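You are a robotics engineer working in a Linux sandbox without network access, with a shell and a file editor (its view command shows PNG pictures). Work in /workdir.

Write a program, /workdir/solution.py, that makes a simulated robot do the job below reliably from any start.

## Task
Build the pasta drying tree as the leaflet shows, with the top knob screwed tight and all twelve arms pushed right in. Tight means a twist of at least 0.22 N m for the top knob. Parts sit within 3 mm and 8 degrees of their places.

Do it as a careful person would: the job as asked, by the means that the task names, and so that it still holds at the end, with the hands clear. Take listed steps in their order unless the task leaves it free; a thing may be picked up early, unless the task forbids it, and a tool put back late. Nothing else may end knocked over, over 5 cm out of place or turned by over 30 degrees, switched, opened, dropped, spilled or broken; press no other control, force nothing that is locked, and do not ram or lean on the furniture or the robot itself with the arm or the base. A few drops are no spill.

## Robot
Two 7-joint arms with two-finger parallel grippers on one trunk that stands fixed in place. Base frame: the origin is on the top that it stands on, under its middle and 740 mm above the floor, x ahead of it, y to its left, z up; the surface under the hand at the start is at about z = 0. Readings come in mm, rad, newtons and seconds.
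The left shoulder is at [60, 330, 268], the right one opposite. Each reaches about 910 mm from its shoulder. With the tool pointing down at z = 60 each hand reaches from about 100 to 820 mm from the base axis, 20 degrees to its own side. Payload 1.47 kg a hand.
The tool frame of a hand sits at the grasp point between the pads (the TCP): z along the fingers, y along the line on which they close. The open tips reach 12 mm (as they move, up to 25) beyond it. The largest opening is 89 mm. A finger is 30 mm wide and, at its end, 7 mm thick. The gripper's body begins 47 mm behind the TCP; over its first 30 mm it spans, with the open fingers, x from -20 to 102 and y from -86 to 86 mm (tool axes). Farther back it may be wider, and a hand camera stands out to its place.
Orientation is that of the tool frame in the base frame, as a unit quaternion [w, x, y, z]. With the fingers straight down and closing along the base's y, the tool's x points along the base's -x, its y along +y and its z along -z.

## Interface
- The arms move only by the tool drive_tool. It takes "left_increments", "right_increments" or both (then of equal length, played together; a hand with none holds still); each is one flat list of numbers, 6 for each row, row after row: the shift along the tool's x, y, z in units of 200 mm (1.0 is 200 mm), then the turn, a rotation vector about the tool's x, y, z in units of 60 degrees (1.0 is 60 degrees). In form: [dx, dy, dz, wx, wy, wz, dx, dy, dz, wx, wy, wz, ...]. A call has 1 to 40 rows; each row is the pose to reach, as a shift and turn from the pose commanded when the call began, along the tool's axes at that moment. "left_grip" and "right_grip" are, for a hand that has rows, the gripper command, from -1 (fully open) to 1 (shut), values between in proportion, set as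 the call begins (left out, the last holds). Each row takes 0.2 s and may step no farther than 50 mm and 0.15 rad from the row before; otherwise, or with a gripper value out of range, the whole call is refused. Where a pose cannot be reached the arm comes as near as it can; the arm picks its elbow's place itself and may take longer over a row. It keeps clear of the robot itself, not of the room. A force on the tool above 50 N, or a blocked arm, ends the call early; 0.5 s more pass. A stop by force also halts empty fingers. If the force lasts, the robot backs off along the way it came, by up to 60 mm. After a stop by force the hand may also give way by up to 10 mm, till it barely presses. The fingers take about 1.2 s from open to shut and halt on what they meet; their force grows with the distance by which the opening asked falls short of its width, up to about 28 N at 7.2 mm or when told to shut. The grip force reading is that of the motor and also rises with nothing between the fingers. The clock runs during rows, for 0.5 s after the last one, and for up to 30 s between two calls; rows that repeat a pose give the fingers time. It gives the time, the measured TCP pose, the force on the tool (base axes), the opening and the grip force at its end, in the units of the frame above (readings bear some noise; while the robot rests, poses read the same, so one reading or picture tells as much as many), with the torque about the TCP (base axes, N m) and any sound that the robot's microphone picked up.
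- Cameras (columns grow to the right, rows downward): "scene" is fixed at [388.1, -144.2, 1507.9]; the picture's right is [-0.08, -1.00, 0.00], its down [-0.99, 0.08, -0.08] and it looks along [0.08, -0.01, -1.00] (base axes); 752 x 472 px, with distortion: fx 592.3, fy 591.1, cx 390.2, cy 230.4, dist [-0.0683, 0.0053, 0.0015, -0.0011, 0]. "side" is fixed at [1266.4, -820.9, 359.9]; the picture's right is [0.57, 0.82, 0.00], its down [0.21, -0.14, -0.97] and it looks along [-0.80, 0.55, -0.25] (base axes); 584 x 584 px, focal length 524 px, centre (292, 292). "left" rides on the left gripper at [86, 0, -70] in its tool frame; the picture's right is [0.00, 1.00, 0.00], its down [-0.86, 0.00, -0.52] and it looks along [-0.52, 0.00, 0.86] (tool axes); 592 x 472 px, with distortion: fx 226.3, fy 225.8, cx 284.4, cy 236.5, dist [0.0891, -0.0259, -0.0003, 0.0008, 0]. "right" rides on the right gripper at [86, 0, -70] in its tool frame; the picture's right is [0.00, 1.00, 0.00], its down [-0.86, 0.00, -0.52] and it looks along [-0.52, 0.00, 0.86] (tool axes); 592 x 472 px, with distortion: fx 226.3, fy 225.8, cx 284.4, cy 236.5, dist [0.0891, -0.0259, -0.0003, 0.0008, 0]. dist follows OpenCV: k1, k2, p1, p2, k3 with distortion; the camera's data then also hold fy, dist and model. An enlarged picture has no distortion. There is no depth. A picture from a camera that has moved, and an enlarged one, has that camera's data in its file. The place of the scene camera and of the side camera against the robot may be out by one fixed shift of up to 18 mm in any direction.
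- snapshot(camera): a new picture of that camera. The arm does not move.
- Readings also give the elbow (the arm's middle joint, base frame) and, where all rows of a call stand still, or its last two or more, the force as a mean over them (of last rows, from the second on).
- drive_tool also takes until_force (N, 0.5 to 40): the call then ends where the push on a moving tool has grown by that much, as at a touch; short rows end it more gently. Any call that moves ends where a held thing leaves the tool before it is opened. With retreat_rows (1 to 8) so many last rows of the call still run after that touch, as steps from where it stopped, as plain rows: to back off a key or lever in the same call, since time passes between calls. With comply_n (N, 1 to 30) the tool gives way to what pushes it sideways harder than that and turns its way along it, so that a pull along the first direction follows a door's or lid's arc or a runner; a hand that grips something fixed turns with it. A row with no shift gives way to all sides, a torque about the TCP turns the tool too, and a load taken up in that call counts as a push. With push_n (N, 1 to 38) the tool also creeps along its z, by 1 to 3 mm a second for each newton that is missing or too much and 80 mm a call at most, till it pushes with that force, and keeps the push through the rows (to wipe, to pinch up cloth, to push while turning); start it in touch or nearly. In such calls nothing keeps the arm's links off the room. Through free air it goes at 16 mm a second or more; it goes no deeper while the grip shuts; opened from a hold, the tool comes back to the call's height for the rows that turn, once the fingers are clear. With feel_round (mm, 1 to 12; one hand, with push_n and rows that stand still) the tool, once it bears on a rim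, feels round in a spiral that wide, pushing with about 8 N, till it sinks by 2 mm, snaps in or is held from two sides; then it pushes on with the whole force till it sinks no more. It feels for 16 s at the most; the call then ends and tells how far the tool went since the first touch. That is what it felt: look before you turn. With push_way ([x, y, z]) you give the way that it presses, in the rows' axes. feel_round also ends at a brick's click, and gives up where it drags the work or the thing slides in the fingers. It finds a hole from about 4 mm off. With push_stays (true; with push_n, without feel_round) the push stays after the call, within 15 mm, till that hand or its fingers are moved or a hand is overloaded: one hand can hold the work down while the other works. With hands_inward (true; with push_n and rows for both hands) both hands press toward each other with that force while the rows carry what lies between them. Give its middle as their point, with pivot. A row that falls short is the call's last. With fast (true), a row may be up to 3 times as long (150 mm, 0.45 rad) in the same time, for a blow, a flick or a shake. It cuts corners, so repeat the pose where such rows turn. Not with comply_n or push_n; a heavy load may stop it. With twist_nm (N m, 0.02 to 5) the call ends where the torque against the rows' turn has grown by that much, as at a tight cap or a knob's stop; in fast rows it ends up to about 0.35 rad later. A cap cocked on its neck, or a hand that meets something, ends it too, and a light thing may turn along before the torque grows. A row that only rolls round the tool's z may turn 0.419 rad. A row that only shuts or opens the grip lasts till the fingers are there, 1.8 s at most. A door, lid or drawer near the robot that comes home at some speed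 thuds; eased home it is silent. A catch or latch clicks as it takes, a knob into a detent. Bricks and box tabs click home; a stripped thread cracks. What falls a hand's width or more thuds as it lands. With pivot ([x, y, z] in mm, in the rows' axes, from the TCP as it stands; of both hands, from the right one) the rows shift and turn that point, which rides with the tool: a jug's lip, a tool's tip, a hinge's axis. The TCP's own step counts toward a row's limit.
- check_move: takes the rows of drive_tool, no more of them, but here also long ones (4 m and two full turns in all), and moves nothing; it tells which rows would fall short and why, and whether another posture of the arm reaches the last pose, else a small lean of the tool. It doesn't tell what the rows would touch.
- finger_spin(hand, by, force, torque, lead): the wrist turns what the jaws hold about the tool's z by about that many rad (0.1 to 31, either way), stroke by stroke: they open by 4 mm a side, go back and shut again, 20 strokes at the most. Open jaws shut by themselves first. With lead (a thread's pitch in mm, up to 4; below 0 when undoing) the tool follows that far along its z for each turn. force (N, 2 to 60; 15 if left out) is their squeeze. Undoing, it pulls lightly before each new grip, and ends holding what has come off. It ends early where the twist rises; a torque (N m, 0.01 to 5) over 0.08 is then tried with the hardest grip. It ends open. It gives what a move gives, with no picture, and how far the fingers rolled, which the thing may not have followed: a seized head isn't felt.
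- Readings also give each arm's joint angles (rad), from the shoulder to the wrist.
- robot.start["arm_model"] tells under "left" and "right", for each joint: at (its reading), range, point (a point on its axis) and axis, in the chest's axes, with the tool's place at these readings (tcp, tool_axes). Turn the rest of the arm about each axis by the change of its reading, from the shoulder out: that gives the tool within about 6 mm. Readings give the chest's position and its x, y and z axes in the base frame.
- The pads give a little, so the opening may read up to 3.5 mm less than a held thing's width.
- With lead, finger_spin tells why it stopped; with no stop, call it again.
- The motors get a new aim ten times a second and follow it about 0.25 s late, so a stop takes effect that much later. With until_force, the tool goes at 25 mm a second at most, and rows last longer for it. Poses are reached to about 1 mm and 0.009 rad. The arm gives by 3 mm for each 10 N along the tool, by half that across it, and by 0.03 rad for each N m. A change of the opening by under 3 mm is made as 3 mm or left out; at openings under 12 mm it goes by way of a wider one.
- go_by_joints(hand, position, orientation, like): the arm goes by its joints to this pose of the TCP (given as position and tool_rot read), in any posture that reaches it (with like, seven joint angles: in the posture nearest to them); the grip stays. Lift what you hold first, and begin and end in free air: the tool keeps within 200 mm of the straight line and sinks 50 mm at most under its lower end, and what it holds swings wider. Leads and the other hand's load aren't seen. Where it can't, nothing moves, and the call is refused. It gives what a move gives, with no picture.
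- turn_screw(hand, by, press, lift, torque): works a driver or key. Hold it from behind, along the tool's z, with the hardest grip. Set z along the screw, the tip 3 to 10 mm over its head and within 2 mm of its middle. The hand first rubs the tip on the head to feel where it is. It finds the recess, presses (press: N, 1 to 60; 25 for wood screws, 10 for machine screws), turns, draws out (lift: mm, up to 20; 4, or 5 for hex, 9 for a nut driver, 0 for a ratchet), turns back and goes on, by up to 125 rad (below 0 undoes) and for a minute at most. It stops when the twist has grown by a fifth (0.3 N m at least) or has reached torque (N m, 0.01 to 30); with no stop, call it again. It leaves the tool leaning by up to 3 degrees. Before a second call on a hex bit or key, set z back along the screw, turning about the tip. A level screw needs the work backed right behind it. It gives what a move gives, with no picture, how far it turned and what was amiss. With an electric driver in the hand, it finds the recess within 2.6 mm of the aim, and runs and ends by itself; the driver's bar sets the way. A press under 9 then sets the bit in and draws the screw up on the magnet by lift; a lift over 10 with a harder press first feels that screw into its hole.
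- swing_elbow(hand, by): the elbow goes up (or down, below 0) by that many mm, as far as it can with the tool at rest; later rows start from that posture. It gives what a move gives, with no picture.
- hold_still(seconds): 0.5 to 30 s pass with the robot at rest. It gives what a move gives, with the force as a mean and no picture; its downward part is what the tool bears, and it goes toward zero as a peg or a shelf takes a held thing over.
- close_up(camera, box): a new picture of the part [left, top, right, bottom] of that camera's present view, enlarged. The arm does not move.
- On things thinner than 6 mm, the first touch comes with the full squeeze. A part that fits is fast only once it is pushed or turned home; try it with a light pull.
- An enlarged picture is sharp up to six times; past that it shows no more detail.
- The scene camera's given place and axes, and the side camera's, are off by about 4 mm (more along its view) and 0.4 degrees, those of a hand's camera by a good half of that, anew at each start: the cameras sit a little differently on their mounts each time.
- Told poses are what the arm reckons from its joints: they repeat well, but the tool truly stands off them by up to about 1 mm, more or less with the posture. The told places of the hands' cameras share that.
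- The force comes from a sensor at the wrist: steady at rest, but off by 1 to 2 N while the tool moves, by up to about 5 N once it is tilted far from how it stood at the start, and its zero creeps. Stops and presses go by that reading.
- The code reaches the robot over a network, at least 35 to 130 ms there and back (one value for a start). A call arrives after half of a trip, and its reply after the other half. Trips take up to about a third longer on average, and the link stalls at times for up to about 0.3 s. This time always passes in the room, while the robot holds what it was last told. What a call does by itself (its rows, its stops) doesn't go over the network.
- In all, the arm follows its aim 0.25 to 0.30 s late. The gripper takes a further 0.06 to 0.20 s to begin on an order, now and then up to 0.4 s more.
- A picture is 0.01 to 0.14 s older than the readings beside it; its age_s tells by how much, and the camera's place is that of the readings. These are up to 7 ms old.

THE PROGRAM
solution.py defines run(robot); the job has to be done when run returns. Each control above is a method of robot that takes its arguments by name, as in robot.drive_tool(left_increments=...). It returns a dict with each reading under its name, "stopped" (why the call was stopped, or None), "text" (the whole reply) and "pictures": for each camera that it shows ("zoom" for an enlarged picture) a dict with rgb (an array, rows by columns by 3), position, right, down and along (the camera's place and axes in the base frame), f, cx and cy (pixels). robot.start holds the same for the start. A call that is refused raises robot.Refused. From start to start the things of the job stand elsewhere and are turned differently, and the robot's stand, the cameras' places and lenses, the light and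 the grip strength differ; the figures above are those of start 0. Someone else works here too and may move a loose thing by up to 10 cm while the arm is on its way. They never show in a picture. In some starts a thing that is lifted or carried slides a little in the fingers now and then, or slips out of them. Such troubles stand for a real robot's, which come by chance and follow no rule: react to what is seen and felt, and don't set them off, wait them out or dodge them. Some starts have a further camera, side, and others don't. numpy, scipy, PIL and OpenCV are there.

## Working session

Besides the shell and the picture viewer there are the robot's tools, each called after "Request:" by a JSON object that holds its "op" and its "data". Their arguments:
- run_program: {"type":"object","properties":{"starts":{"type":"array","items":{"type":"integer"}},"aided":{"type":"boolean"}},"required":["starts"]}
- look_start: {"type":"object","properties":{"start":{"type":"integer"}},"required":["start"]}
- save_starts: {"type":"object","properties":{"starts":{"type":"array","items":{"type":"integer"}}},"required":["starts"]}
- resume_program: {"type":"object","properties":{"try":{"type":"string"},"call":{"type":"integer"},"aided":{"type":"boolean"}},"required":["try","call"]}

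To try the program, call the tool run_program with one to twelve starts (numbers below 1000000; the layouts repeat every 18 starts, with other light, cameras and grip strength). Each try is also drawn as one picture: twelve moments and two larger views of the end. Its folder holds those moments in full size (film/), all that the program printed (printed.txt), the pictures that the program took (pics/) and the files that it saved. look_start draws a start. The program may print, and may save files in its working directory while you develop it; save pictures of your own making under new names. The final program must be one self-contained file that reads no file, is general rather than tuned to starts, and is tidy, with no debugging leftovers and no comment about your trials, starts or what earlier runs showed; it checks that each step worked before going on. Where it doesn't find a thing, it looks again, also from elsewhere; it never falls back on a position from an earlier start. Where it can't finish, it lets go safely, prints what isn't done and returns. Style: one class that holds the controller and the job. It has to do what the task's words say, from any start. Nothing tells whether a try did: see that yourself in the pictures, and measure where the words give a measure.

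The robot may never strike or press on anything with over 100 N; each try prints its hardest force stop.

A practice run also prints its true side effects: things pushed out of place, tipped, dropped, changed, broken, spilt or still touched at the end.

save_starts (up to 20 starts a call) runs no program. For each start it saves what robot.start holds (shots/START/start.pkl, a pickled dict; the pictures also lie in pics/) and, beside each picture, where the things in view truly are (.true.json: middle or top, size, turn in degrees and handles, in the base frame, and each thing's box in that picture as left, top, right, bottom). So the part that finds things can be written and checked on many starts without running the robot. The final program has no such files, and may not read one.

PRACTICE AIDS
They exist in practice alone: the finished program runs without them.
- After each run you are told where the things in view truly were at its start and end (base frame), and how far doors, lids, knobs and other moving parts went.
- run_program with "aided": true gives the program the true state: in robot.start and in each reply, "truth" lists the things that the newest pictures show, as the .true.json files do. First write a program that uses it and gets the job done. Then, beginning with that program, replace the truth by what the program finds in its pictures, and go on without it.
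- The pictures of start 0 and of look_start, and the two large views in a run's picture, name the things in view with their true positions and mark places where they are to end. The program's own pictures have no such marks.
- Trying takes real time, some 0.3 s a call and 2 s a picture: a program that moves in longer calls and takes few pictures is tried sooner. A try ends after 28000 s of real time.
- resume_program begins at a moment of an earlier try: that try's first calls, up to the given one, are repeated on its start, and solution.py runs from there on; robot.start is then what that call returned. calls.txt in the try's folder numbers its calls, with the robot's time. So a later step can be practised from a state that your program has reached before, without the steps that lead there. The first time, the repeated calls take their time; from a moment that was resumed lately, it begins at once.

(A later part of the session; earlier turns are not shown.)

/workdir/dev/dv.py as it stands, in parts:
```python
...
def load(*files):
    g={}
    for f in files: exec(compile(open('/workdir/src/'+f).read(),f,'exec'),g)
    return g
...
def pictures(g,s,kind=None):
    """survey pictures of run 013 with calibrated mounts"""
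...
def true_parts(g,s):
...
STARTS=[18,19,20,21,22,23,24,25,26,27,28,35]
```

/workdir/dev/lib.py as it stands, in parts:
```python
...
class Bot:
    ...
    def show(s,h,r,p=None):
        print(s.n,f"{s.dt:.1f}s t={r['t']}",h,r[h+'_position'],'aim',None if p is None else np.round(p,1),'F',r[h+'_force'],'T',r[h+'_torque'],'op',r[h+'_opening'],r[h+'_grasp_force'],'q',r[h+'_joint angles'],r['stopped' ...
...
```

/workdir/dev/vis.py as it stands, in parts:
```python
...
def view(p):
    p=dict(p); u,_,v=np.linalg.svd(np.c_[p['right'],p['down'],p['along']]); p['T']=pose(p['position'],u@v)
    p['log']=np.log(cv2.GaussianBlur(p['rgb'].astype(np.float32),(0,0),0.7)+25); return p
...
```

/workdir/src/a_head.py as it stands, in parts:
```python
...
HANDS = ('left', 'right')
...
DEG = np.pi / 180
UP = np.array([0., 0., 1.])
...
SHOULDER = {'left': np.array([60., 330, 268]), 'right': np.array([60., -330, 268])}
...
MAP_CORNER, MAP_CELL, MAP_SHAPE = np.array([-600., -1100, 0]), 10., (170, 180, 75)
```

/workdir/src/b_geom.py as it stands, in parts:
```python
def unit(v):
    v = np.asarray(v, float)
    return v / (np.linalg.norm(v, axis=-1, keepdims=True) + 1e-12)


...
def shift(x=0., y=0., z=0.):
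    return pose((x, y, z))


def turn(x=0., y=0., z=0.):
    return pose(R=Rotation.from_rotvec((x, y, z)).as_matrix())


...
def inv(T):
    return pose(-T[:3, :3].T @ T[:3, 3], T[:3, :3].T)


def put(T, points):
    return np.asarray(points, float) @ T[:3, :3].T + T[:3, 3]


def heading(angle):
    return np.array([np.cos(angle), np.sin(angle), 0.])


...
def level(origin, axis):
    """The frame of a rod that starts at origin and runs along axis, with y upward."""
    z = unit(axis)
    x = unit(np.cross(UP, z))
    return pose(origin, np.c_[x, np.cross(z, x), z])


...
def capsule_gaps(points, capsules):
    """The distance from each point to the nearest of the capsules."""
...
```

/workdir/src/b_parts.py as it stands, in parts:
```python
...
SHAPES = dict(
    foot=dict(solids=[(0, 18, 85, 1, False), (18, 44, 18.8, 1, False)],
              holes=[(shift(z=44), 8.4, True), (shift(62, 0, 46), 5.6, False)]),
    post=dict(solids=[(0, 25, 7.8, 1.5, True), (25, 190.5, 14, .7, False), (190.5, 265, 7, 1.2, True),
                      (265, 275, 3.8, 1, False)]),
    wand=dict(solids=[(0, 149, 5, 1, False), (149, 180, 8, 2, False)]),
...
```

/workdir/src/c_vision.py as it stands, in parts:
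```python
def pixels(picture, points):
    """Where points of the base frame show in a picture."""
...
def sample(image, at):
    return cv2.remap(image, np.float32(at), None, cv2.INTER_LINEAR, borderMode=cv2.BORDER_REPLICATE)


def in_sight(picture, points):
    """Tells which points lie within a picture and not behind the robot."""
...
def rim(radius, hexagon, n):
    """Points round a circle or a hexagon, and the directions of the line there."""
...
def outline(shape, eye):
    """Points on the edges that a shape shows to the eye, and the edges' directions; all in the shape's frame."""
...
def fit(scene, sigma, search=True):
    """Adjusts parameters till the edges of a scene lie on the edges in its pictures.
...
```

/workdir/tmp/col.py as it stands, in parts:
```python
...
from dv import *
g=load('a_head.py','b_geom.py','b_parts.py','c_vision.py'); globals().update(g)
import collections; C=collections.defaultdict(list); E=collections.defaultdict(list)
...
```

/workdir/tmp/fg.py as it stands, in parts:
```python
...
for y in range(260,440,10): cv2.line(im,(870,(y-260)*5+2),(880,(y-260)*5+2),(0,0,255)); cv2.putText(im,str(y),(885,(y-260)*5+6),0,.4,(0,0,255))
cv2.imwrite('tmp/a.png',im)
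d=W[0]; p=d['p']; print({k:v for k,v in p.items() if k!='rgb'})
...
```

```bash
cd /workdir && cat > src/c_find.py <<'E'


def tint(picture, points):
    """Lightness, redness and blueness at some points, as logarithms."""
    red, green, blue = np.moveaxis(sample(picture['log'], pixels(picture, points)), -1, 0)
    return np.stack([green, red - green, blue - green], -1)


def top_view(picture, middle, radius, height):
    """The tints of a level square in cells of 2 mm, which cells are seen well, and the cells' places."""
    span = np.arange(-radius, radius, 2.)
    places = np.stack([*np.meshgrid(middle[0] + span, middle[1] + span, indexing='ij'), np.full((len(span),) * 2, height)], -1)
    coarse = places[2::4, 2::4]
    seen = in_sight(picture, coarse) & (unit(coarse - picture['eye'][:3, 3])[..., 2] < -.62)
    return tint(picture, places), cv2.resize(np.uint8(seen), (len(span),) * 2, interpolation=cv2.INTER_NEAREST) > 0, places


def peaks(score, least, apart):
    """The highest local maxima of an array, highest first."""
    tops = np.argwhere((score > least) & (score == ndimage.maximum_filter(score, apart)))
    return sorted(map(tuple, tops), key=lambda index: -score[index])[:24]


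def spot_rods(feature, seen, width, length, contrast):
    """Cells and headings of the bars that stand out to both sides all along their length."""
    size, side = feature.shape[::-1], round(width / 4 + 2)
    best, headings = np.zeros(feature.shape), np.zeros(feature.shape)
    for degrees in range(0, 180, 4):
        M = cv2.getRotationMatrix2D((size[0] / 2, size[1] / 2), 90 - degrees, 1)
        turned = cv2.warpAffine(np.float32(np.dstack([feature, seen])), M, size)
        inner, outer = (cv2.blur(turned[..., 0], (7, n)) for n in (int(width / 8) * 2 + 1, 1))
        ridge = inner - np.maximum(np.roll(outer, side, 0), np.roll(outer, -side, 0))
        score = cv2.blur(np.clip(ridge / contrast, -1, 1) * turned[..., 1], (int(length / 4) * 2 + 1, 1))
        score = cv2.warpAffine(score, M, size, flags=cv2.WARP_INVERSE_MAP | cv2.INTER_LINEAR)
        headings[score > best] = degrees * DEG
        best = np.maximum(best, score)
    return [(cell, headings[cell]) for cell in peaks(ndimage.gaussian_filter(best, .7), .42, 9)]


def spot_discs(feature, seen, radius, contrast):
    """Cells in the middle of the discs that stand out nearly all round."""
    smooth = cv2.GaussianBlur(feature, (0, 0), 1 + radius / 20)
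    inner, outer = (np.array([np.roll(smooth, np.rint(heading(k * 30 * DEG)[:2] * r / 2).astype(int), (0, 1))
                              for k in range(12)]) for r in (radius * .72, radius * 1.15 + 5))
    score = np.sort(inner - outer, 0)[1:7].mean(0) / contrast
    return [(cell, 0.) for cell in peaks(score * seen, .4, int(radius))]


def lying(T, name, x):
    """Moves a part on the table: by x and y, about the vertical and, for a rod, by height and pitch as well."""
    x = np.r_[x, 0, 0]
    middle = shift(z=SHAPES[name]['solids'][-1][1] / 2 * (name in RODS))
    about = turn(y=x[2]) @ turn(x=x[4]) if name in RODS else turn(z=x[2])
    return shift(x[0], x[1], x[3]) @ T @ middle @ about @ inv(middle)


def looks_like(picture, name, T):
    """Tells whether a part's face differs in colour from its surroundings as it should, on a wooden table."""
    low, high, radius = max(SHAPES[name]['solids'], key=lambda solid: (solid[1] - solid[0]) * solid[2] ** 2)[:3]
    if name in RODS:
        face = np.linspace((0, radius, low + 5), (0, radius, high - 5), 24)
        around = np.vstack([face + (side * (radius + gap), -radius, 0) for side in (1, -1) for gap in (6, 12)])
    else:
        face, around = (rim(r, False, 36)[0] + UP * z for r, z in ((radius * .75, high), (radius + 22, 0)))
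    face, around = (points[in_sight(picture, points)] for points in (put(T, face), put(T, around)))
    if min(len(face), len(around)) < 12:
        return False
    face, around = (np.median(tint(picture, points[None])[0], 0) for points in (face, around))
    weights, contrast = LOOKS[name][:2]
    return (face - around) @ weights > .6 * contrast and around[1] - around[2] > .2 and TINTS[name](*face)


def find_parts(picture, names, middle, radius):
    """Lists name, pose and certainty of the loose parts that a picture shows around a point."""
    tints, seen, places = top_view(picture, middle, radius, 20.)
    eye, found = picture['eye'][:3, 3], []
    for name in (name for name in LOOKS if name in names):
        weights, contrast, heights = LOOKS[name]
        low, high, size = max(SHAPES[name]['solids'], key=lambda solid: (solid[1] - solid[0]) * solid[2] ** 2)[:3]
        feature = np.float32(tints @ weights)
        spots = spot_rods(feature, seen, 2 * size, high - low, contrast) if name in RODS else spot_discs(feature, seen, size, contrast)
        for cell, angle in spots:
            if found and capsule_gaps(places[cell][None], np.array([capsule(*f[:2]) for f in found])) < 4:
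                continue
            guesses = []
            for height in heights:
                at = eye + (places[cell] - eye) * (eye[2] - (height if name in RODS else (low + high) / 2)) / (eye[2] - 20)
                if name not in RODS:
                    guesses.append(shift(*at[:2]))
                else:
                    guesses += [level(at, way * heading(angle)) @ shift(z=-(low + high) / 2) for way in (1, -1)[:1 + (name != 'arm')]]
            if name == 'foot':
                ring = put(guesses[0], rim(62, False, 72)[0] + 36 * UP)
                yellow = ndimage.uniform_filter1d(-tint(picture, ring[None])[0, :, 2], 3, mode='wrap')
                guesses = [guesses[0] @ turn(z=(np.argmax(yellow) + .5) * 5 * DEG)]
            fits = []
            for guess in guesses:
                if looks_like(picture, name, guess):
                    sigma = [6, 6, .04] if name in RODS else [5, 5, .05 if name == 'foot' else .3]
                    x, share = fit(lambda x: [(SHAPES[name], lying(guess, name, x), picture)], sigma)
                    fits.append((name, lying(guess, name, x), share[0]))
            best = max(fits, key=lambda f: f[2], default=None)
            if best and best[2] > .6 and looks_like(picture, *best[:2]):
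                found.append(best)
    return found


def capsule(name, T):
    """A capsule that roughly covers a part."""
    solids = SHAPES[name]['solids']
    return np.r_[put(T, [(0, 0, 4), (0, 0, solids[-1][1] - 4)]).ravel(), max(solid[2] for solid in solids)]
E
cat >> src/b_parts.py <<'E'
RODS = ('post', 'wand', 'arm')
# How each part stands out from the table: weights for lightness, redness and blueness, contrast, heights of its axis.
LOOKS = dict(foot=((.3, -1, 1), .45, [0]), post=((1, 0, 0), .25, [30.5]), cherry=((0, 1, 0), .3, [0]),
             walnut=((-.6, -.5, 1), .35, [0]), wand=((0, 1, 0), .22, [20.5]), arm=((1, 0, 0), .22, [22, 6]),
             spacer=((1, 0, 0), .2, [0]), knob=((-.6, -.5, 1), .35, [0]))
TINTS={n:(lambda *a:True) for n in LOOKS}
E
cat > tmp/det.py <<'E'
import sys; sys.path.insert(0,'dev')
from dv import *
g=load('a_head.py','b_geom.py','b_parts.py','c_vision.py','c_find.py'); globals().update(g)
ims=[]
for s in [int(a) for a in sys.argv[1:]] or STARTS:
    P=pictures(g,s,'zoom'); TP=true_parts(g,s); F=[]; t=time.time()
    im=np.full((440,440,3),255,np.uint8); k=.33; Q=lambda p:(int((450-p[1])*k),int((1000-p[0])*k))
    for n,T in TP: c=capsule(n,T); cv2.line(im,Q(c[:3]),Q(c[3:6]),(200,200,200),int(c[6]*2*k)+4)
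    for p in P:
        e=p['eye']; r=e[:3,:3]@[(296-p['cx'])/p['f'],(238-p['cy'])/p['f'],1]; m=e[:3,3]-r*e[2,3]/r[2]
        for n,T,q in find_parts(p,LOOKS,m,380):
            c=capsule(n,T); mid=(c[:3]+c[3:6])/2; d=min([np.linalg.norm(((capsule(a,B)[:3]+capsule(a,B)[3:6])/2-mid)[:2]) for a,B in TP if a==n],default=999)
            col=dict(foot=(0,0,0),post=(0,160,0),wand=(255,0,255),cherry=(0,0,255),walnut=(0,0,90),spacer=(0,200,200),knob=(255,0,0),arm=(0,140,255))[n]
            if n in RODS: cv2.line(im,Q(c[:3]),Q(c[3:6]),col,1); cv2.circle(im,Q(c[:3]),2*(n!='arm'),col)
            else: cv2.circle(im,Q(c[:3]),int(c[6]*k),col,1); cv2.line(im,Q(c[:3]),Q(put(T,(c[6]*(n=='foot'),0,0))),col)
            if d>12: cv2.putText(im,f'{q*100:.0f}',Q(mid),0,.33,col)
    cv2.putText(im,f'{s} {time.time()-t:.0f}s',(3,12),0,.45,(0,0,0)); cv2.rectangle(im,(0,0),(439,439),(0,0,0)); ims.append(im)
while len(ims)%4: ims.append(ims[0]*0)
cv2.imwrite('tmp/a.png',np.vstack([np.hstack(ims[i:i+4]) for i in range(0,len(ims),4)]))
E
time python tmp/det.py
```

```text
real	2m27.604s
user	2m32.341s
sys	0m7.929s
```

View /workdir/tmp/a.png

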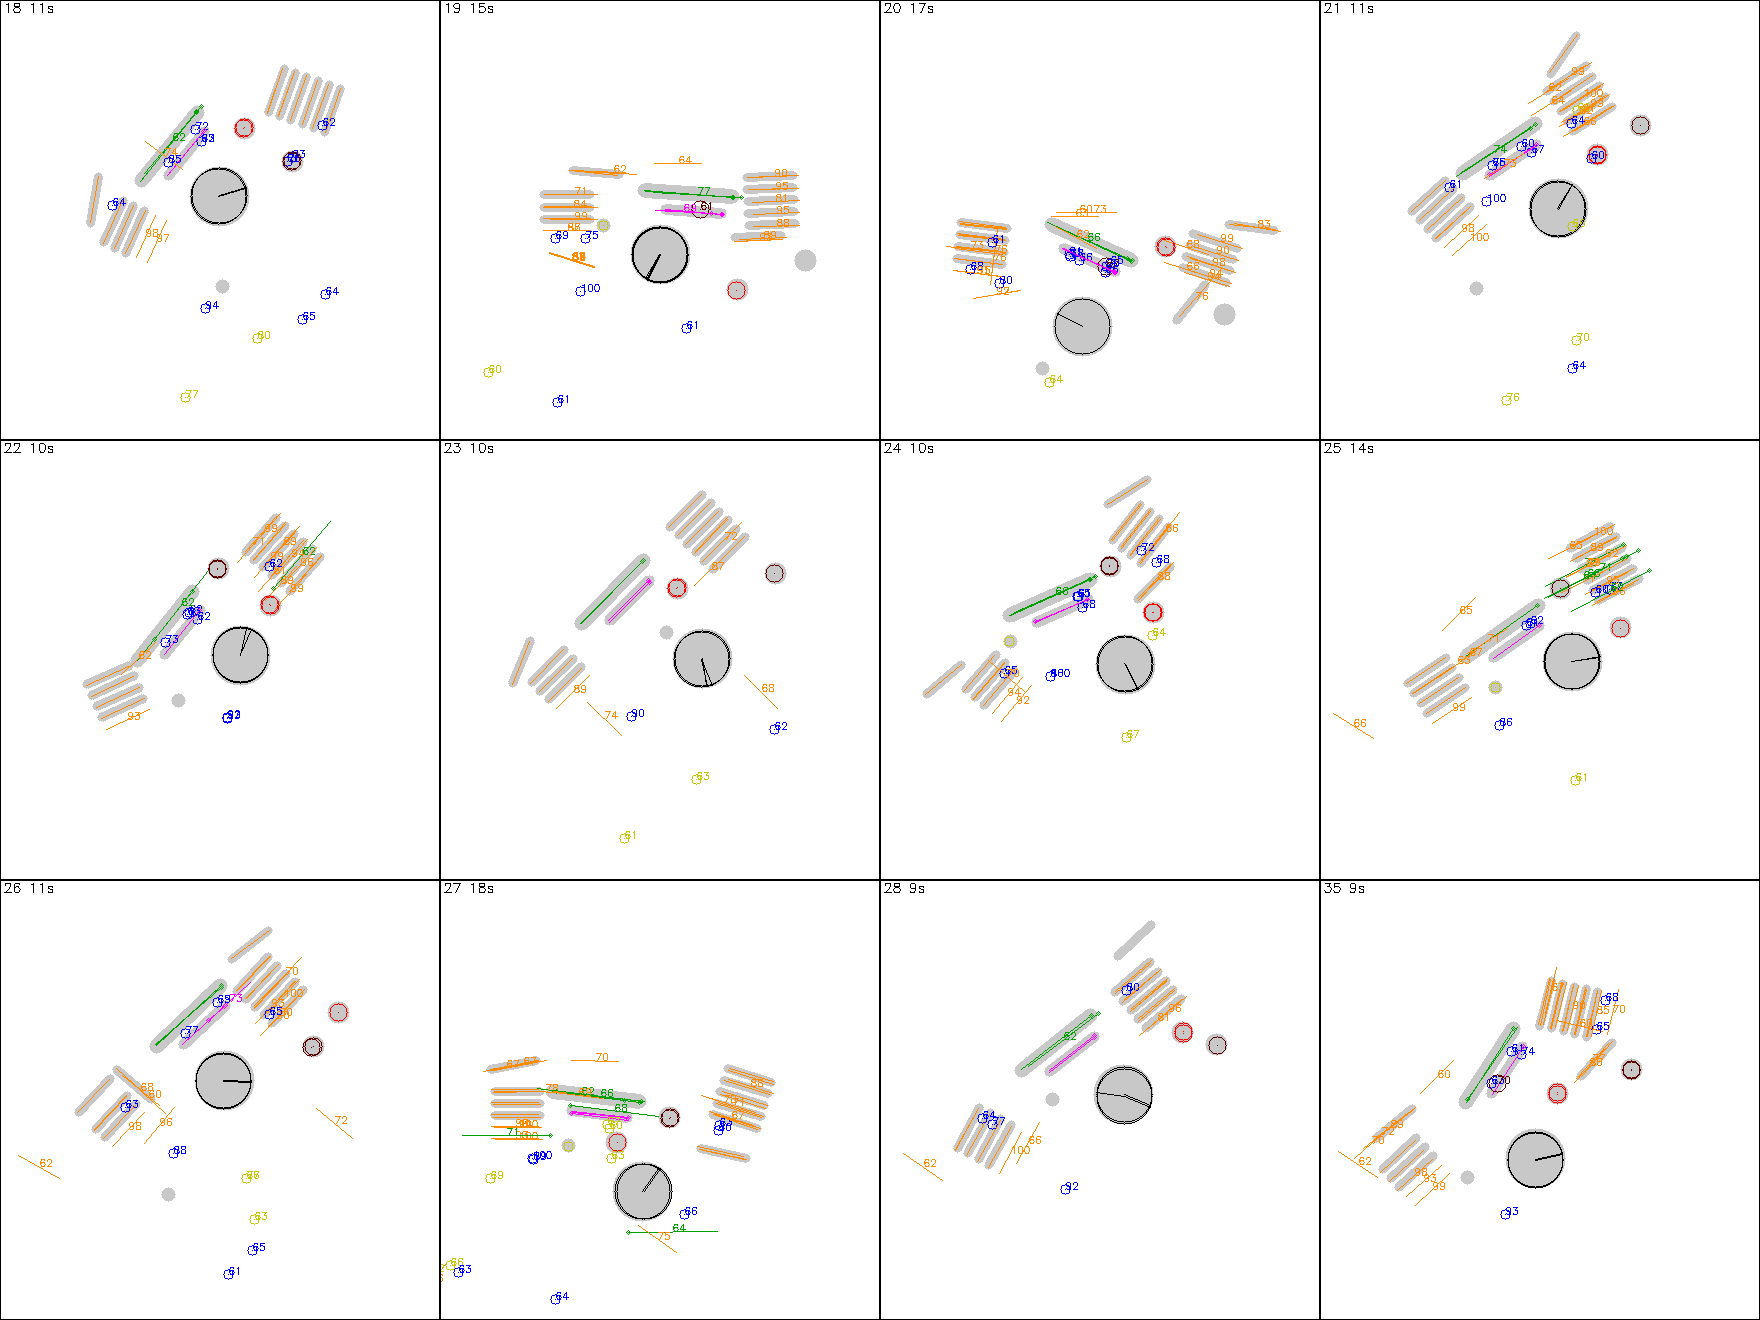

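```bash
cd /workdir && cat > tmp/sp.py <<'E'
import sys; sys.path.insert(0,'dev')
from dv import *
g=load('a_head.py','b_geom.py','b_parts.py','c_vision.py','c_find.py'); globals().update(g)
ims=[]
for s in STARTS:
    P=pictures(g,s,'zoom'); T=[T for n,T in true_parts(g,s) if n=='spacer'][0]
    for p in P:
        if in_sight(p,put(T,rim(25,0,12)[0])).all() and unit(T[:3,3]-p['eye'][:3,3])[2]<-.62:
            sp=np.arange(-50,50,.5); pl=np.stack([*np.meshgrid(T[0,3]+sp,T[1,3]+sp),np.full((200,200),20)],-1)
            im=sample(p['rgb'],pixels(p,pl))[...,::-1].copy(); cv2.putText(im,f"{s} {np.degrees(np.arccos(-unit(T[:3,3]-p['eye'][:3,3])[2])):.0f}",(3,12),0,.45,(0,0,0)); ims.append(im)
while len(ims)%8: ims.append(ims[0]*0)
cv2.imwrite('tmp/a.png',np.vstack([np.hstack(ims[i:i+8]) for i in range(0,len(ims),8)]))
E
python tmp/sp.py
```

```text
(no output)
```

View /workdir/tmp/a.png

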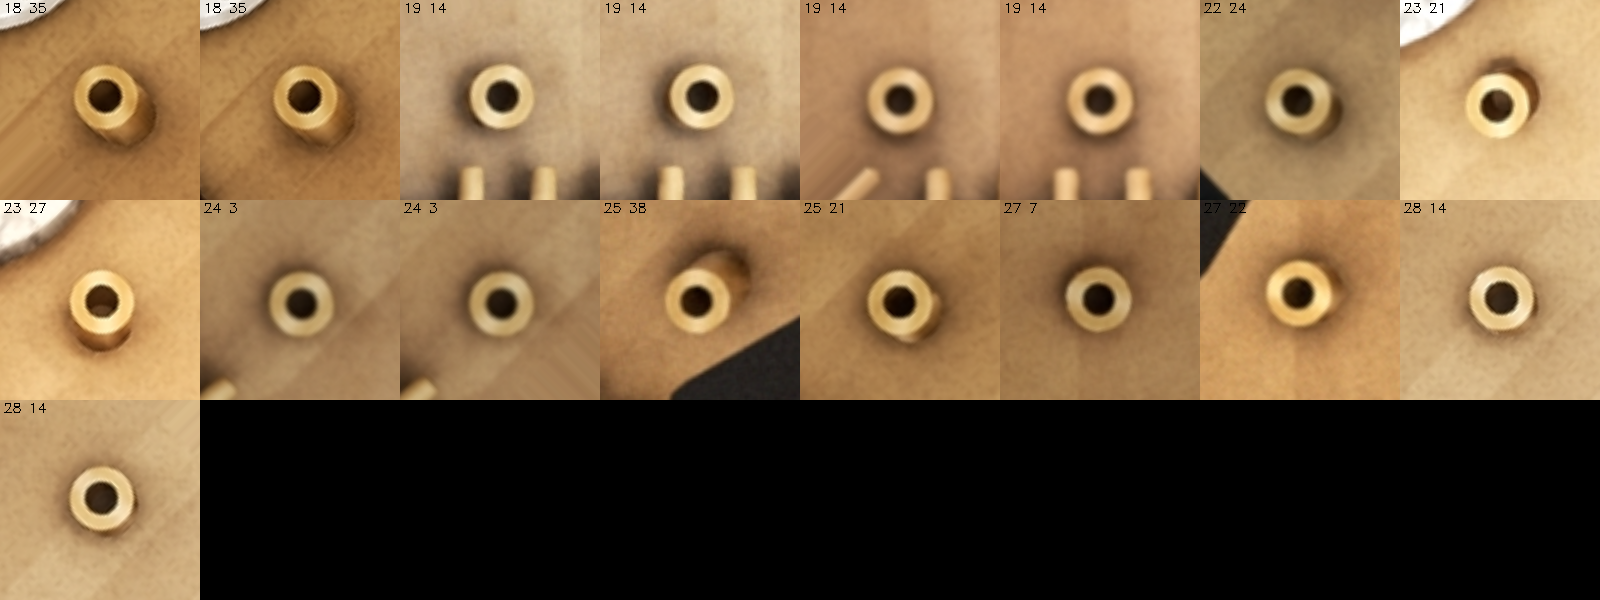

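```bash
cd /workdir && python - <<'E'
s=open('src/b_parts.py').read()
i=s.index("# How each part stands out")
s=s[:i]+'''# How each part stands out: weights for lightness, redness and blueness; the contrast; heights of what is spotted;
# how far from its middle or axis the two colours are taken; the least share of its edges that must show.
LOOKS = dict(foot=((.3, -1, 1), .45, [10], (64, 102), .65), post=((1, 0, 0), .25, [30.5, 14], (0, 20), .62),
             cherry=((0, 1, 0), .3, [14], (20, 39), .62), walnut=((-.6, -.5, 1), .35, [14], (20, 39), .72),
             wand=((0, 1, 0), .22, [20.5, 7], (0, 11), .6), arm=((1, 0, 0), .22, [22, 6], (0, 11), .7),
             spacer=((-1, 0, 0), .7, [20], (3, 12), .68), knob=((-.6, -.5, 1), .35, [18], (11, 26), .8))
'''
open('src/b_parts.py','w').write(s)
s=open('src/c_find.py').read()
i=s.index("def spot_rods")
s=s[:i]+'''def spot_rods(feature, seen, width, length, beside):
    """Cells and headings of the bars that stand out to both sides all along their length."""
    size, side = feature.shape[::-1], round(beside / 2)
    best, headings = np.zeros(feature.shape), np.zeros(feature.shape)
    for degrees in range(0, 180, 4):
        M = cv2.getRotationMatrix2D((size[0] / 2, size[1] / 2), 90 - degrees, 1)
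        turned = cv2.warpAffine(np.float32(np.dstack([feature, seen])), M, size)
        inner, outer = (cv2.blur(turned[..., 0], (7, n)) for n in (int(width / 8) * 2 + 1, 1))
        ridge = inner - np.maximum(np.roll(outer, side, 0), np.roll(outer, -side, 0))
        score = cv2.blur(np.tanh(1.5 * ridge) * turned[..., 1], (int(length / 4) * 2 + 1, 1))
        score = cv2.warpAffine(score, M, size, flags=cv2.WARP_INVERSE_MAP | cv2.INTER_LINEAR)
        headings[score > best] = degrees * DEG
        best = np.maximum(best, score)
    return [(cell, headings[cell]) for cell in peaks(ndimage.gaussian_filter(best, .7), .4, 9)]


def spot_discs(feature, seen, radii):
    """Cells in the middle of the discs that stand out nearly all round."""
    smooth = cv2.GaussianBlur(feature, (0, 0), .7 + radii[0] / 16)
    inner, outer = (np.array([np.roll(smooth, np.rint(heading(k * 30 * DEG)[:2] * r / 2).astype(int), (0, 1))
                              for k in range(12)]) for r in radii)
    return [(cell, 0.) for cell in peaks(np.sort(inner - outer, 0)[1:7].mean(0) * seen, .4, int(radii[1]))]


def bulk(name):
    """The two ends and the radius of a part's largest piece."""
    return max(SHAPES[name]['solids'], key=lambda solid: (solid[1] - solid[0]) * solid[2] ** 2)[:3]


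def length(name):
    return SHAPES[name]['solids'][-1][1]


def middle(name, T):
    return put(T, UP * length(name) / 2)


def capsule(name, T):
    """A capsule that roughly covers a part."""
    return np.r_[put(T, [4 * UP, (length(name) - 4) * UP]).ravel(), max(solid[2] for solid in SHAPES[name]['solids'])]


def lying(name, T, x):
    """Moves a part on the table: by x and y, about the vertical and, where x goes on, by height and pitch."""
    x, half = np.r_[x, 0, 0], shift(z=length(name) / 2)
    about = turn(y=x[2]) @ turn(x=x[4]) if name in RODS else turn(z=x[2])
    return shift(x[0], x[1], x[3]) @ T @ half @ about @ inv(half)


def looks_like(picture, name, T, ends=False):
    """Tells whether a part's colour differs from its surroundings as it should, with wood all round."""
    weights, contrast, _, radii, _ = LOOKS[name]
    low, high, radius = bulk(name)
    if name in RODS:
        rings = [np.linspace((x, 0, low + 4), (x, 0, high - 4), 36) for x in (0, radii[1], -radii[1])]
    else:
        rings = [rim(r, False, 36)[0] + UP * high for r in radii]
    far = rim(length(name) / 2 + 20 if name in RODS else radius + 22, False, 36)[0]
    points = np.array([put(T, ring) for ring in rings] + [far + middle(name, T)])
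    tints, seen = tint(picture, points), in_sight(picture, points)
    if seen[:-1].mean() < .9 or not seen[-1].any() or np.percentile((tints[-1] @ (0, 1, -1))[seen[-1]], 65) < .25:
        return False
    step = ((tints[0] - tints[1:-1]) @ weights).mean(0) / contrast
    return np.percentile(step, 40) > .55 and (not ends or min(step[:3].mean(), step[-3:].mean()) > .2)


def find_parts(picture, names, centre, radius):
    """Lists name, pose and certainty of the loose parts that a picture shows whole, around a point."""
    tints, seen, places = top_view(picture, centre, radius, 20.)
    eye, found = picture['eye'][:3, 3], []
    for name in (name for name in LOOKS if name in names):
        weights, contrast, heights, radii, least = LOOKS[name]
        low, high, size = bulk(name)
        feature = np.float32(tints @ weights) / contrast
        spots = spot_rods(feature, seen, 2 * size, high - low, radii[1]) if name in RODS else spot_discs(feature, seen, radii)
        for cell, angle in spots:
            if found and capsule_gaps(places[cell][None], np.array([capsule(*f[:2]) for f in found])) < 4:
                continue
            guesses = []
            for height in heights:
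                at = eye + (places[cell] - eye) * (eye[2] - height) / (eye[2] - 20)
                ways = (1,) if name == 'arm' else (1, -1)
                guesses += [level(at, way * heading(angle)) @ shift(z=-(low + high) / 2) for way in ways
                            ] if name in RODS else [shift(*at[:2])]
            if name == 'foot':
                ring = put(guesses[0], rim(62, False, 72)[0] + 36 * UP)
                yellow = ndimage.uniform_filter1d(-tint(picture, ring[None])[0, :, 2], 3, mode='wrap')
                guesses = [guesses[0] @ turn(z=(np.argmax(yellow) + .5) * 5 * DEG)]
            fits = []
            for guess in (guess for guess in guesses if looks_like(picture, name, guess)):
                sigma = [5, 5, .04] if name in RODS else [5, 5, .05 if name == 'foot' else .3]
                x, share = fit(lambda x: [(SHAPES[name], lying(name, guess, x), picture)], sigma)
                fits.append((name, lying(name, guess, x), share[0]))
            _, T, share = max(fits, key=lambda f: f[2], default=(name, None, 0))
            if share > least and looks_like(picture, name, T, name in RODS):
                around = outline(SHAPES[name], put(inv(T), eye))[0]
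                if in_sight(picture, put(T, np.vstack([around, UP * [[-8], [length(name) + 8]]]))).all():
                    found.append((name, T, share))
    return found
'''
open('src/c_find.py','w').write(s)
E
time python tmp/det.py
```

```text
real	3m1.436s
user	3m35.339s
sys	0m7.432s
```

View /workdir/tmp/a.png

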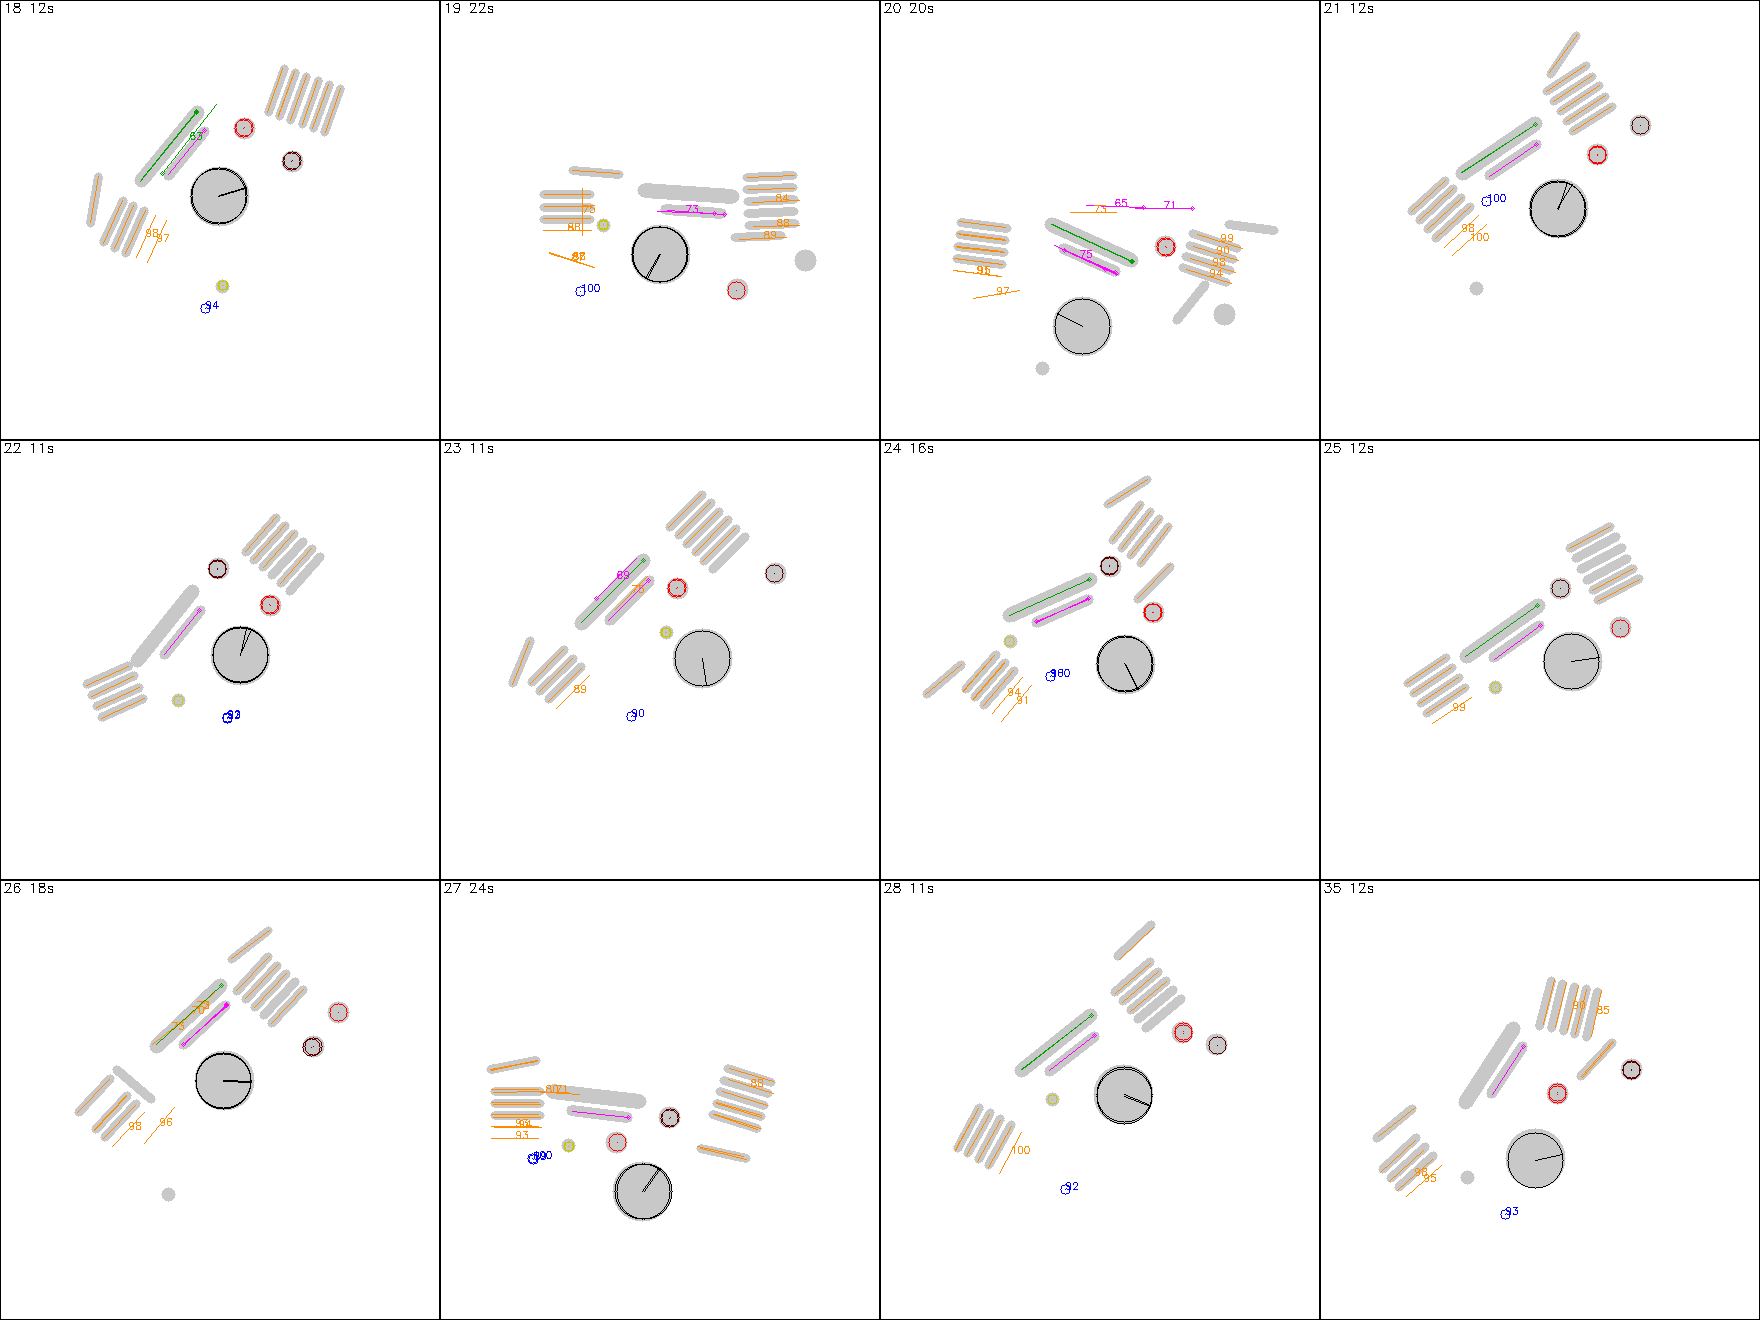

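```bash
cd /workdir && cat > src/c_room.py <<'E'


def stereo(a, b):
    """The points that two pictures, taken side by side, show alike."""
    base = b['eye'][:3, 3] - a['eye'][:3, 3]
    x = unit(base)
    y = unit(np.cross(a['eye'][:3, 2], x))
    focus, width, height, most = 240., 640, 500, 112
    u, v = np.meshgrid(np.arange(width + most, dtype=float), np.arange(height, dtype=float))
    rays = np.dstack([(u - most - width / 2) / focus, (v - height / 2) / focus, np.ones_like(u)]) @ [x, y, np.cross(x, y)]
    views = [sample(cv2.GaussianBlur(p['rgb'], (0, 0), .7), pixels(p, p['eye'][:3, 3] + 100 * rays)) for p in (a, b)]
    apart = cv2.StereoSGBM_create(0, most, 5, P1=600, P2=4000, disp12MaxDiff=1, uniquenessRatio=10, speckleWindowSize=150,
                                  speckleRange=1, mode=cv2.STEREO_SGBM_MODE_HH).compute(*views) / 16
    grey = [np.float32(view.mean(2)) for view in views]
    first, second = (cv2.Sobel(g, cv2.CV_32F, 1, 0) / 8 for g in (grey[0], sample(grey[1], np.dstack([u - apart, v]))))
    both, power, other = (cv2.blur(p, (7, 7)) for p in (first * second, first ** 2, second ** 2))
    sure = (apart > 12) & (both > .8 * np.sqrt(np.abs(power * other))) & (power > .3)
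    points = a['eye'][:3, 3] + rays[sure] * (focus * np.linalg.norm(base) / apart[sure])[:, None]
    for picture in (a, b):
        wide = dict(picture, blockers=picture['blockers'] * [1, 1, 1, 1.3])
        points = points[in_sight(wide, points + 15 * unit(points - picture['eye'][:3, 3]))]
    return points


def cell_counts(points):
    """How many points lie over each cell of the map."""
    bounds = [MAP_CORNER[i] + MAP_CELL * (np.arange(MAP_SHAPE[i] + 1) - .5) for i in (0, 1)]
    return np.histogram2d(points[:, 0], points[:, 1], bounds)[0]


def wall_behind(points):
    """Marks the cells at and behind a long upright plane among the points, if there is one."""
    points = points[(np.abs(points[:, 2] - 10) > 70) & (points[:, 2] > -600)]
    places = MAP[ndimage.uniform_filter(cell_counts(points), 2) > 2][:, :2]
    best = (0, None, None)
    for angle in np.arange(0, 360) * DEG:
        normal = heading(angle)[:2]
        depth, along = places @ normal, places @ (normal[1], -normal[0])
        nearest = max(SHOULDER[hand][:2] @ normal for hand in HANDS) + 100
        filled = np.histogram2d(depth, along, (nearest + np.arange(0, 700, 10), np.arange(-1200, 1200, 60)))[0]
        score = np.minimum(ndimage.uniform_filter1d(filled, 3, axis=0), 1).sum(1)
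        if score.max() > best[0]:
            best = (score.max(), normal, nearest + 10 * np.argmax(score) - 10)
    return MAP[..., :2] @ best[1] > best[2] if best[0] > 6 else np.zeros(MAP_SHAPE[:2], bool)


def height_map(points):
    """The height of whatever stands taller than the loose parts, for each cell of the map."""
    tall = points[(points[:, 2] > 65) & (points[:, 2] < 700)]
    above, below = (ndimage.gaussian_filter(cell_counts(p), 1) for p in (tall, points[np.abs(points[:, 2] - 10) < 40]))
    heights = np.zeros(MAP_SHAPE[:2])
    for z in range(65, 700, 15):
        heights[ndimage.gaussian_filter(cell_counts(tall[tall[:, 2] > z]), 1) > 1.2] = z + 15
    heights[above < below] = 0
    groups = ndimage.label(ndimage.binary_dilation(heights, iterations=2))[0]
    heights[np.bincount(groups.ravel(), (heights > 0).ravel())[groups] < 40] = 0
    heights = ndimage.grey_dilation(ndimage.grey_closing(heights, 7), 2)
    heights[wall_behind(points)] = 2000
    return heights
E
cat >> src/b_parts.py <<'E'
MAP = np.stack(np.meshgrid(*(MAP_CORNER[i] + MAP_CELL * np.arange(MAP_SHAPE[i]) for i in (0, 1)), 0., indexing='ij'), -1)[:, :, 0]
E
cat > tmp/room.py <<'E'
import sys; sys.path.insert(0,'dev')
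from dv import *
g=load('a_head.py','b_geom.py','b_parts.py','c_vision.py','c_find.py','c_room.py'); globals().update(g)
ims=[]
for s in [int(a) for a in sys.argv[1:]] or STARTS:
    W=pictures(g,s,'wide'); TP=true_parts(g,s); t=time.time()
    P=np.vstack([stereo(a,b) for a,b in zip(W[::2],W[1::2]) if np.linalg.norm(a['eye'][:3,3]-b['eye'][:3,3])>60]); H=height_map(P); print(s,len(P),round(time.time()-t,1))
    im=cv2.applyColorMap(np.uint8(np.clip(H/500*255,0,255)),cv2.COLORMAP_JET); im[H==0]=255; im[H>1000]=(120,120,120)
    c=cell_counts(P[P[:,2]>65])>2; im[c&((H==0)|(H>1000))]=(0,0,0)
    im=cv2.resize(im[::-1,::-1],None,fx=2.5,fy=2.5,interpolation=cv2.INTER_NEAREST); Q=lambda p:(int((690-p[1])/4),int((1090-p[0])/4))
    for n,T in TP: c=capsule(n,T); cv2.line(im,Q(c[:3]),Q(c[3:6]),(0,180,0),max(1,int(c[6]/2)))
    for h in HANDS: cv2.circle(im,Q(SHOULDER[h]),15,(255,0,255),1)
    cv2.putText(im,f'{s}',(3,12),0,.45,(0,0,0)); cv2.rectangle(im,(0,0),im.shape[1::-1],(0,0,0)); ims.append(im)
while len(ims)%4: ims.append(ims[0]*0)
cv2.imwrite('tmp/a.png',np.vstack([np.hstack(ims[i:i+4]) for i in range(0,len(ims),4)]))
E
time python tmp/room.py
```

```text
18 434228 3.2
19 507657 2.9
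20 521442 3.3
21 449557 2.9
22 405096 2.3
23 386470 2.7
24 363813 2.1
25 380114 2.4
26 354629 2.5
27 478563 2.8
28 431487 2.5
35 351154 2.0
real	0m33.432s
user	0m29.932s
sys	0m7.032s
```

View /workdir/tmp/a.png

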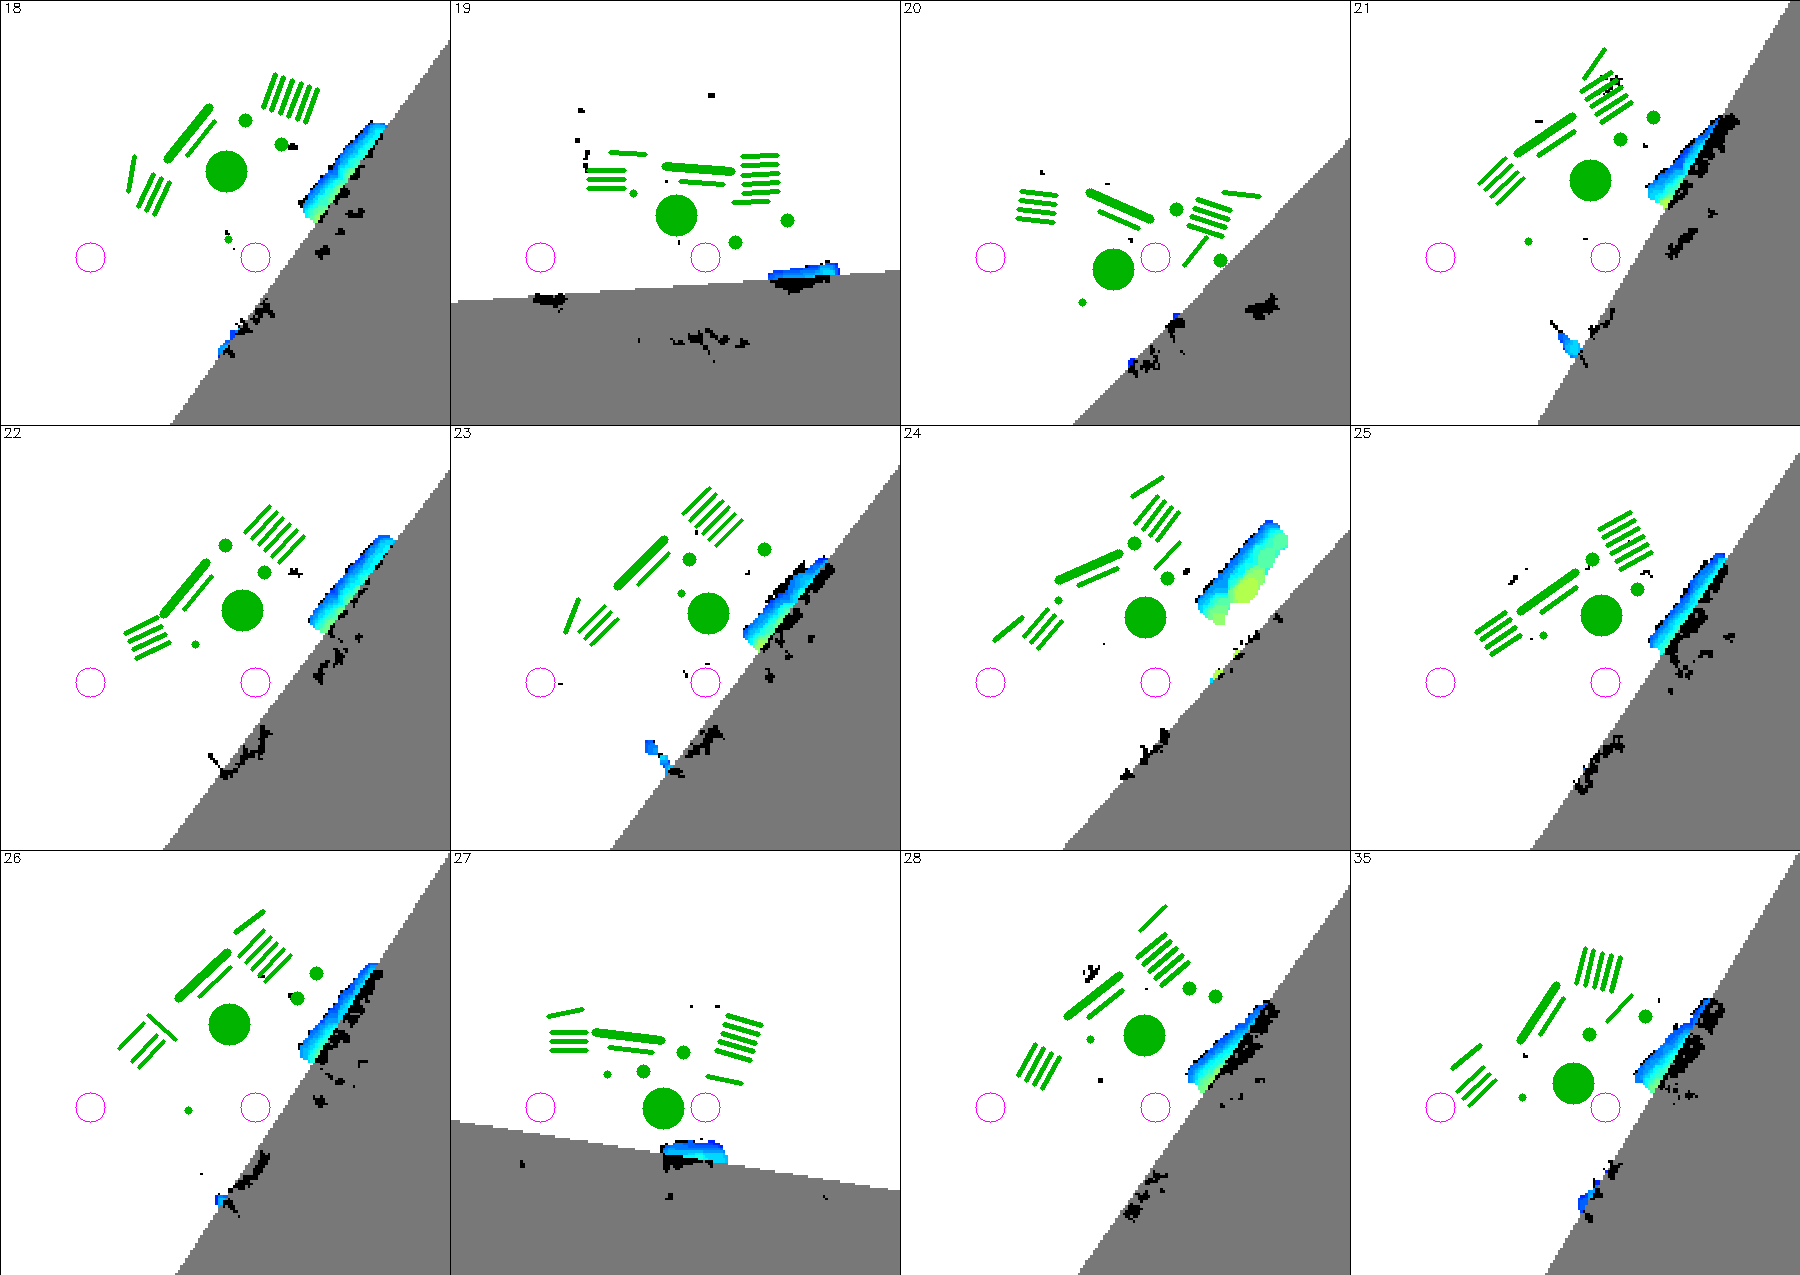

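```bash
cd /workdir && cat > tmp/room2.py <<'E'
import sys,os; sys.path.insert(0,'dev')
from dv import *
g=load('a_head.py','b_geom.py','b_parts.py','c_vision.py','c_find.py','c_room.py'); globals().update(g)
ims=[]
for s in STARTS:
    f=f'tmp/pts{s}.npy'
    if not os.path.exists(f):
        W=pictures(g,s,'wide'); np.save(f,np.float32(np.vstack([stereo(a,b) for a,b in zip(W[::2],W[1::2]) if np.linalg.norm(a['eye'][:3,3]-b['eye'][:3,3])>60])))
    P=np.load(f); TP=true_parts(g,s)
    im=np.full(MAP_SHAPE[:2]+(3,),255,np.uint8)
    im[cell_counts(P[P[:,2]<-680])>0]=(255,200,150); im[cell_counts(P[np.abs(P[:,2])<12])>1]=(80,170,230); im[cell_counts(P[(P[:,2]>-600)&(P[:,2]<-60)])>1]=(0,0,255); im[cell_counts(P[P[:,2]>65])>2]=(0,0,0)
    im=cv2.resize(im[::-1,::-1],None,fx=2.5,fy=2.5,interpolation=cv2.INTER_NEAREST); Q=lambda p:(int((690-p[1])/4),int((1090-p[0])/4))
    for n,T in TP: c=capsule(n,T); cv2.line(im,Q(c[:3]),Q(c[3:6]),(0,180,0),max(1,int(c[6]/2)))
    for h in HANDS: cv2.circle(im,Q(SHOULDER[h]),15,(255,0,255),1)
    cv2.putText(im,f'{s}',(3,12),0,.45,(0,0,0)); cv2.rectangle(im,(0,0),im.shape[1::-1],(0,0,0)); ims.append(im)
cv2.imwrite('tmp/a.png',np.vstack([np.hstack(ims[i:i+4]) for i in range(0,len(ims),4)]))
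E
time python tmp/room2.py
```

```text
real	0m33.841s
user	0m30.162s
sys	0m8.766s
```

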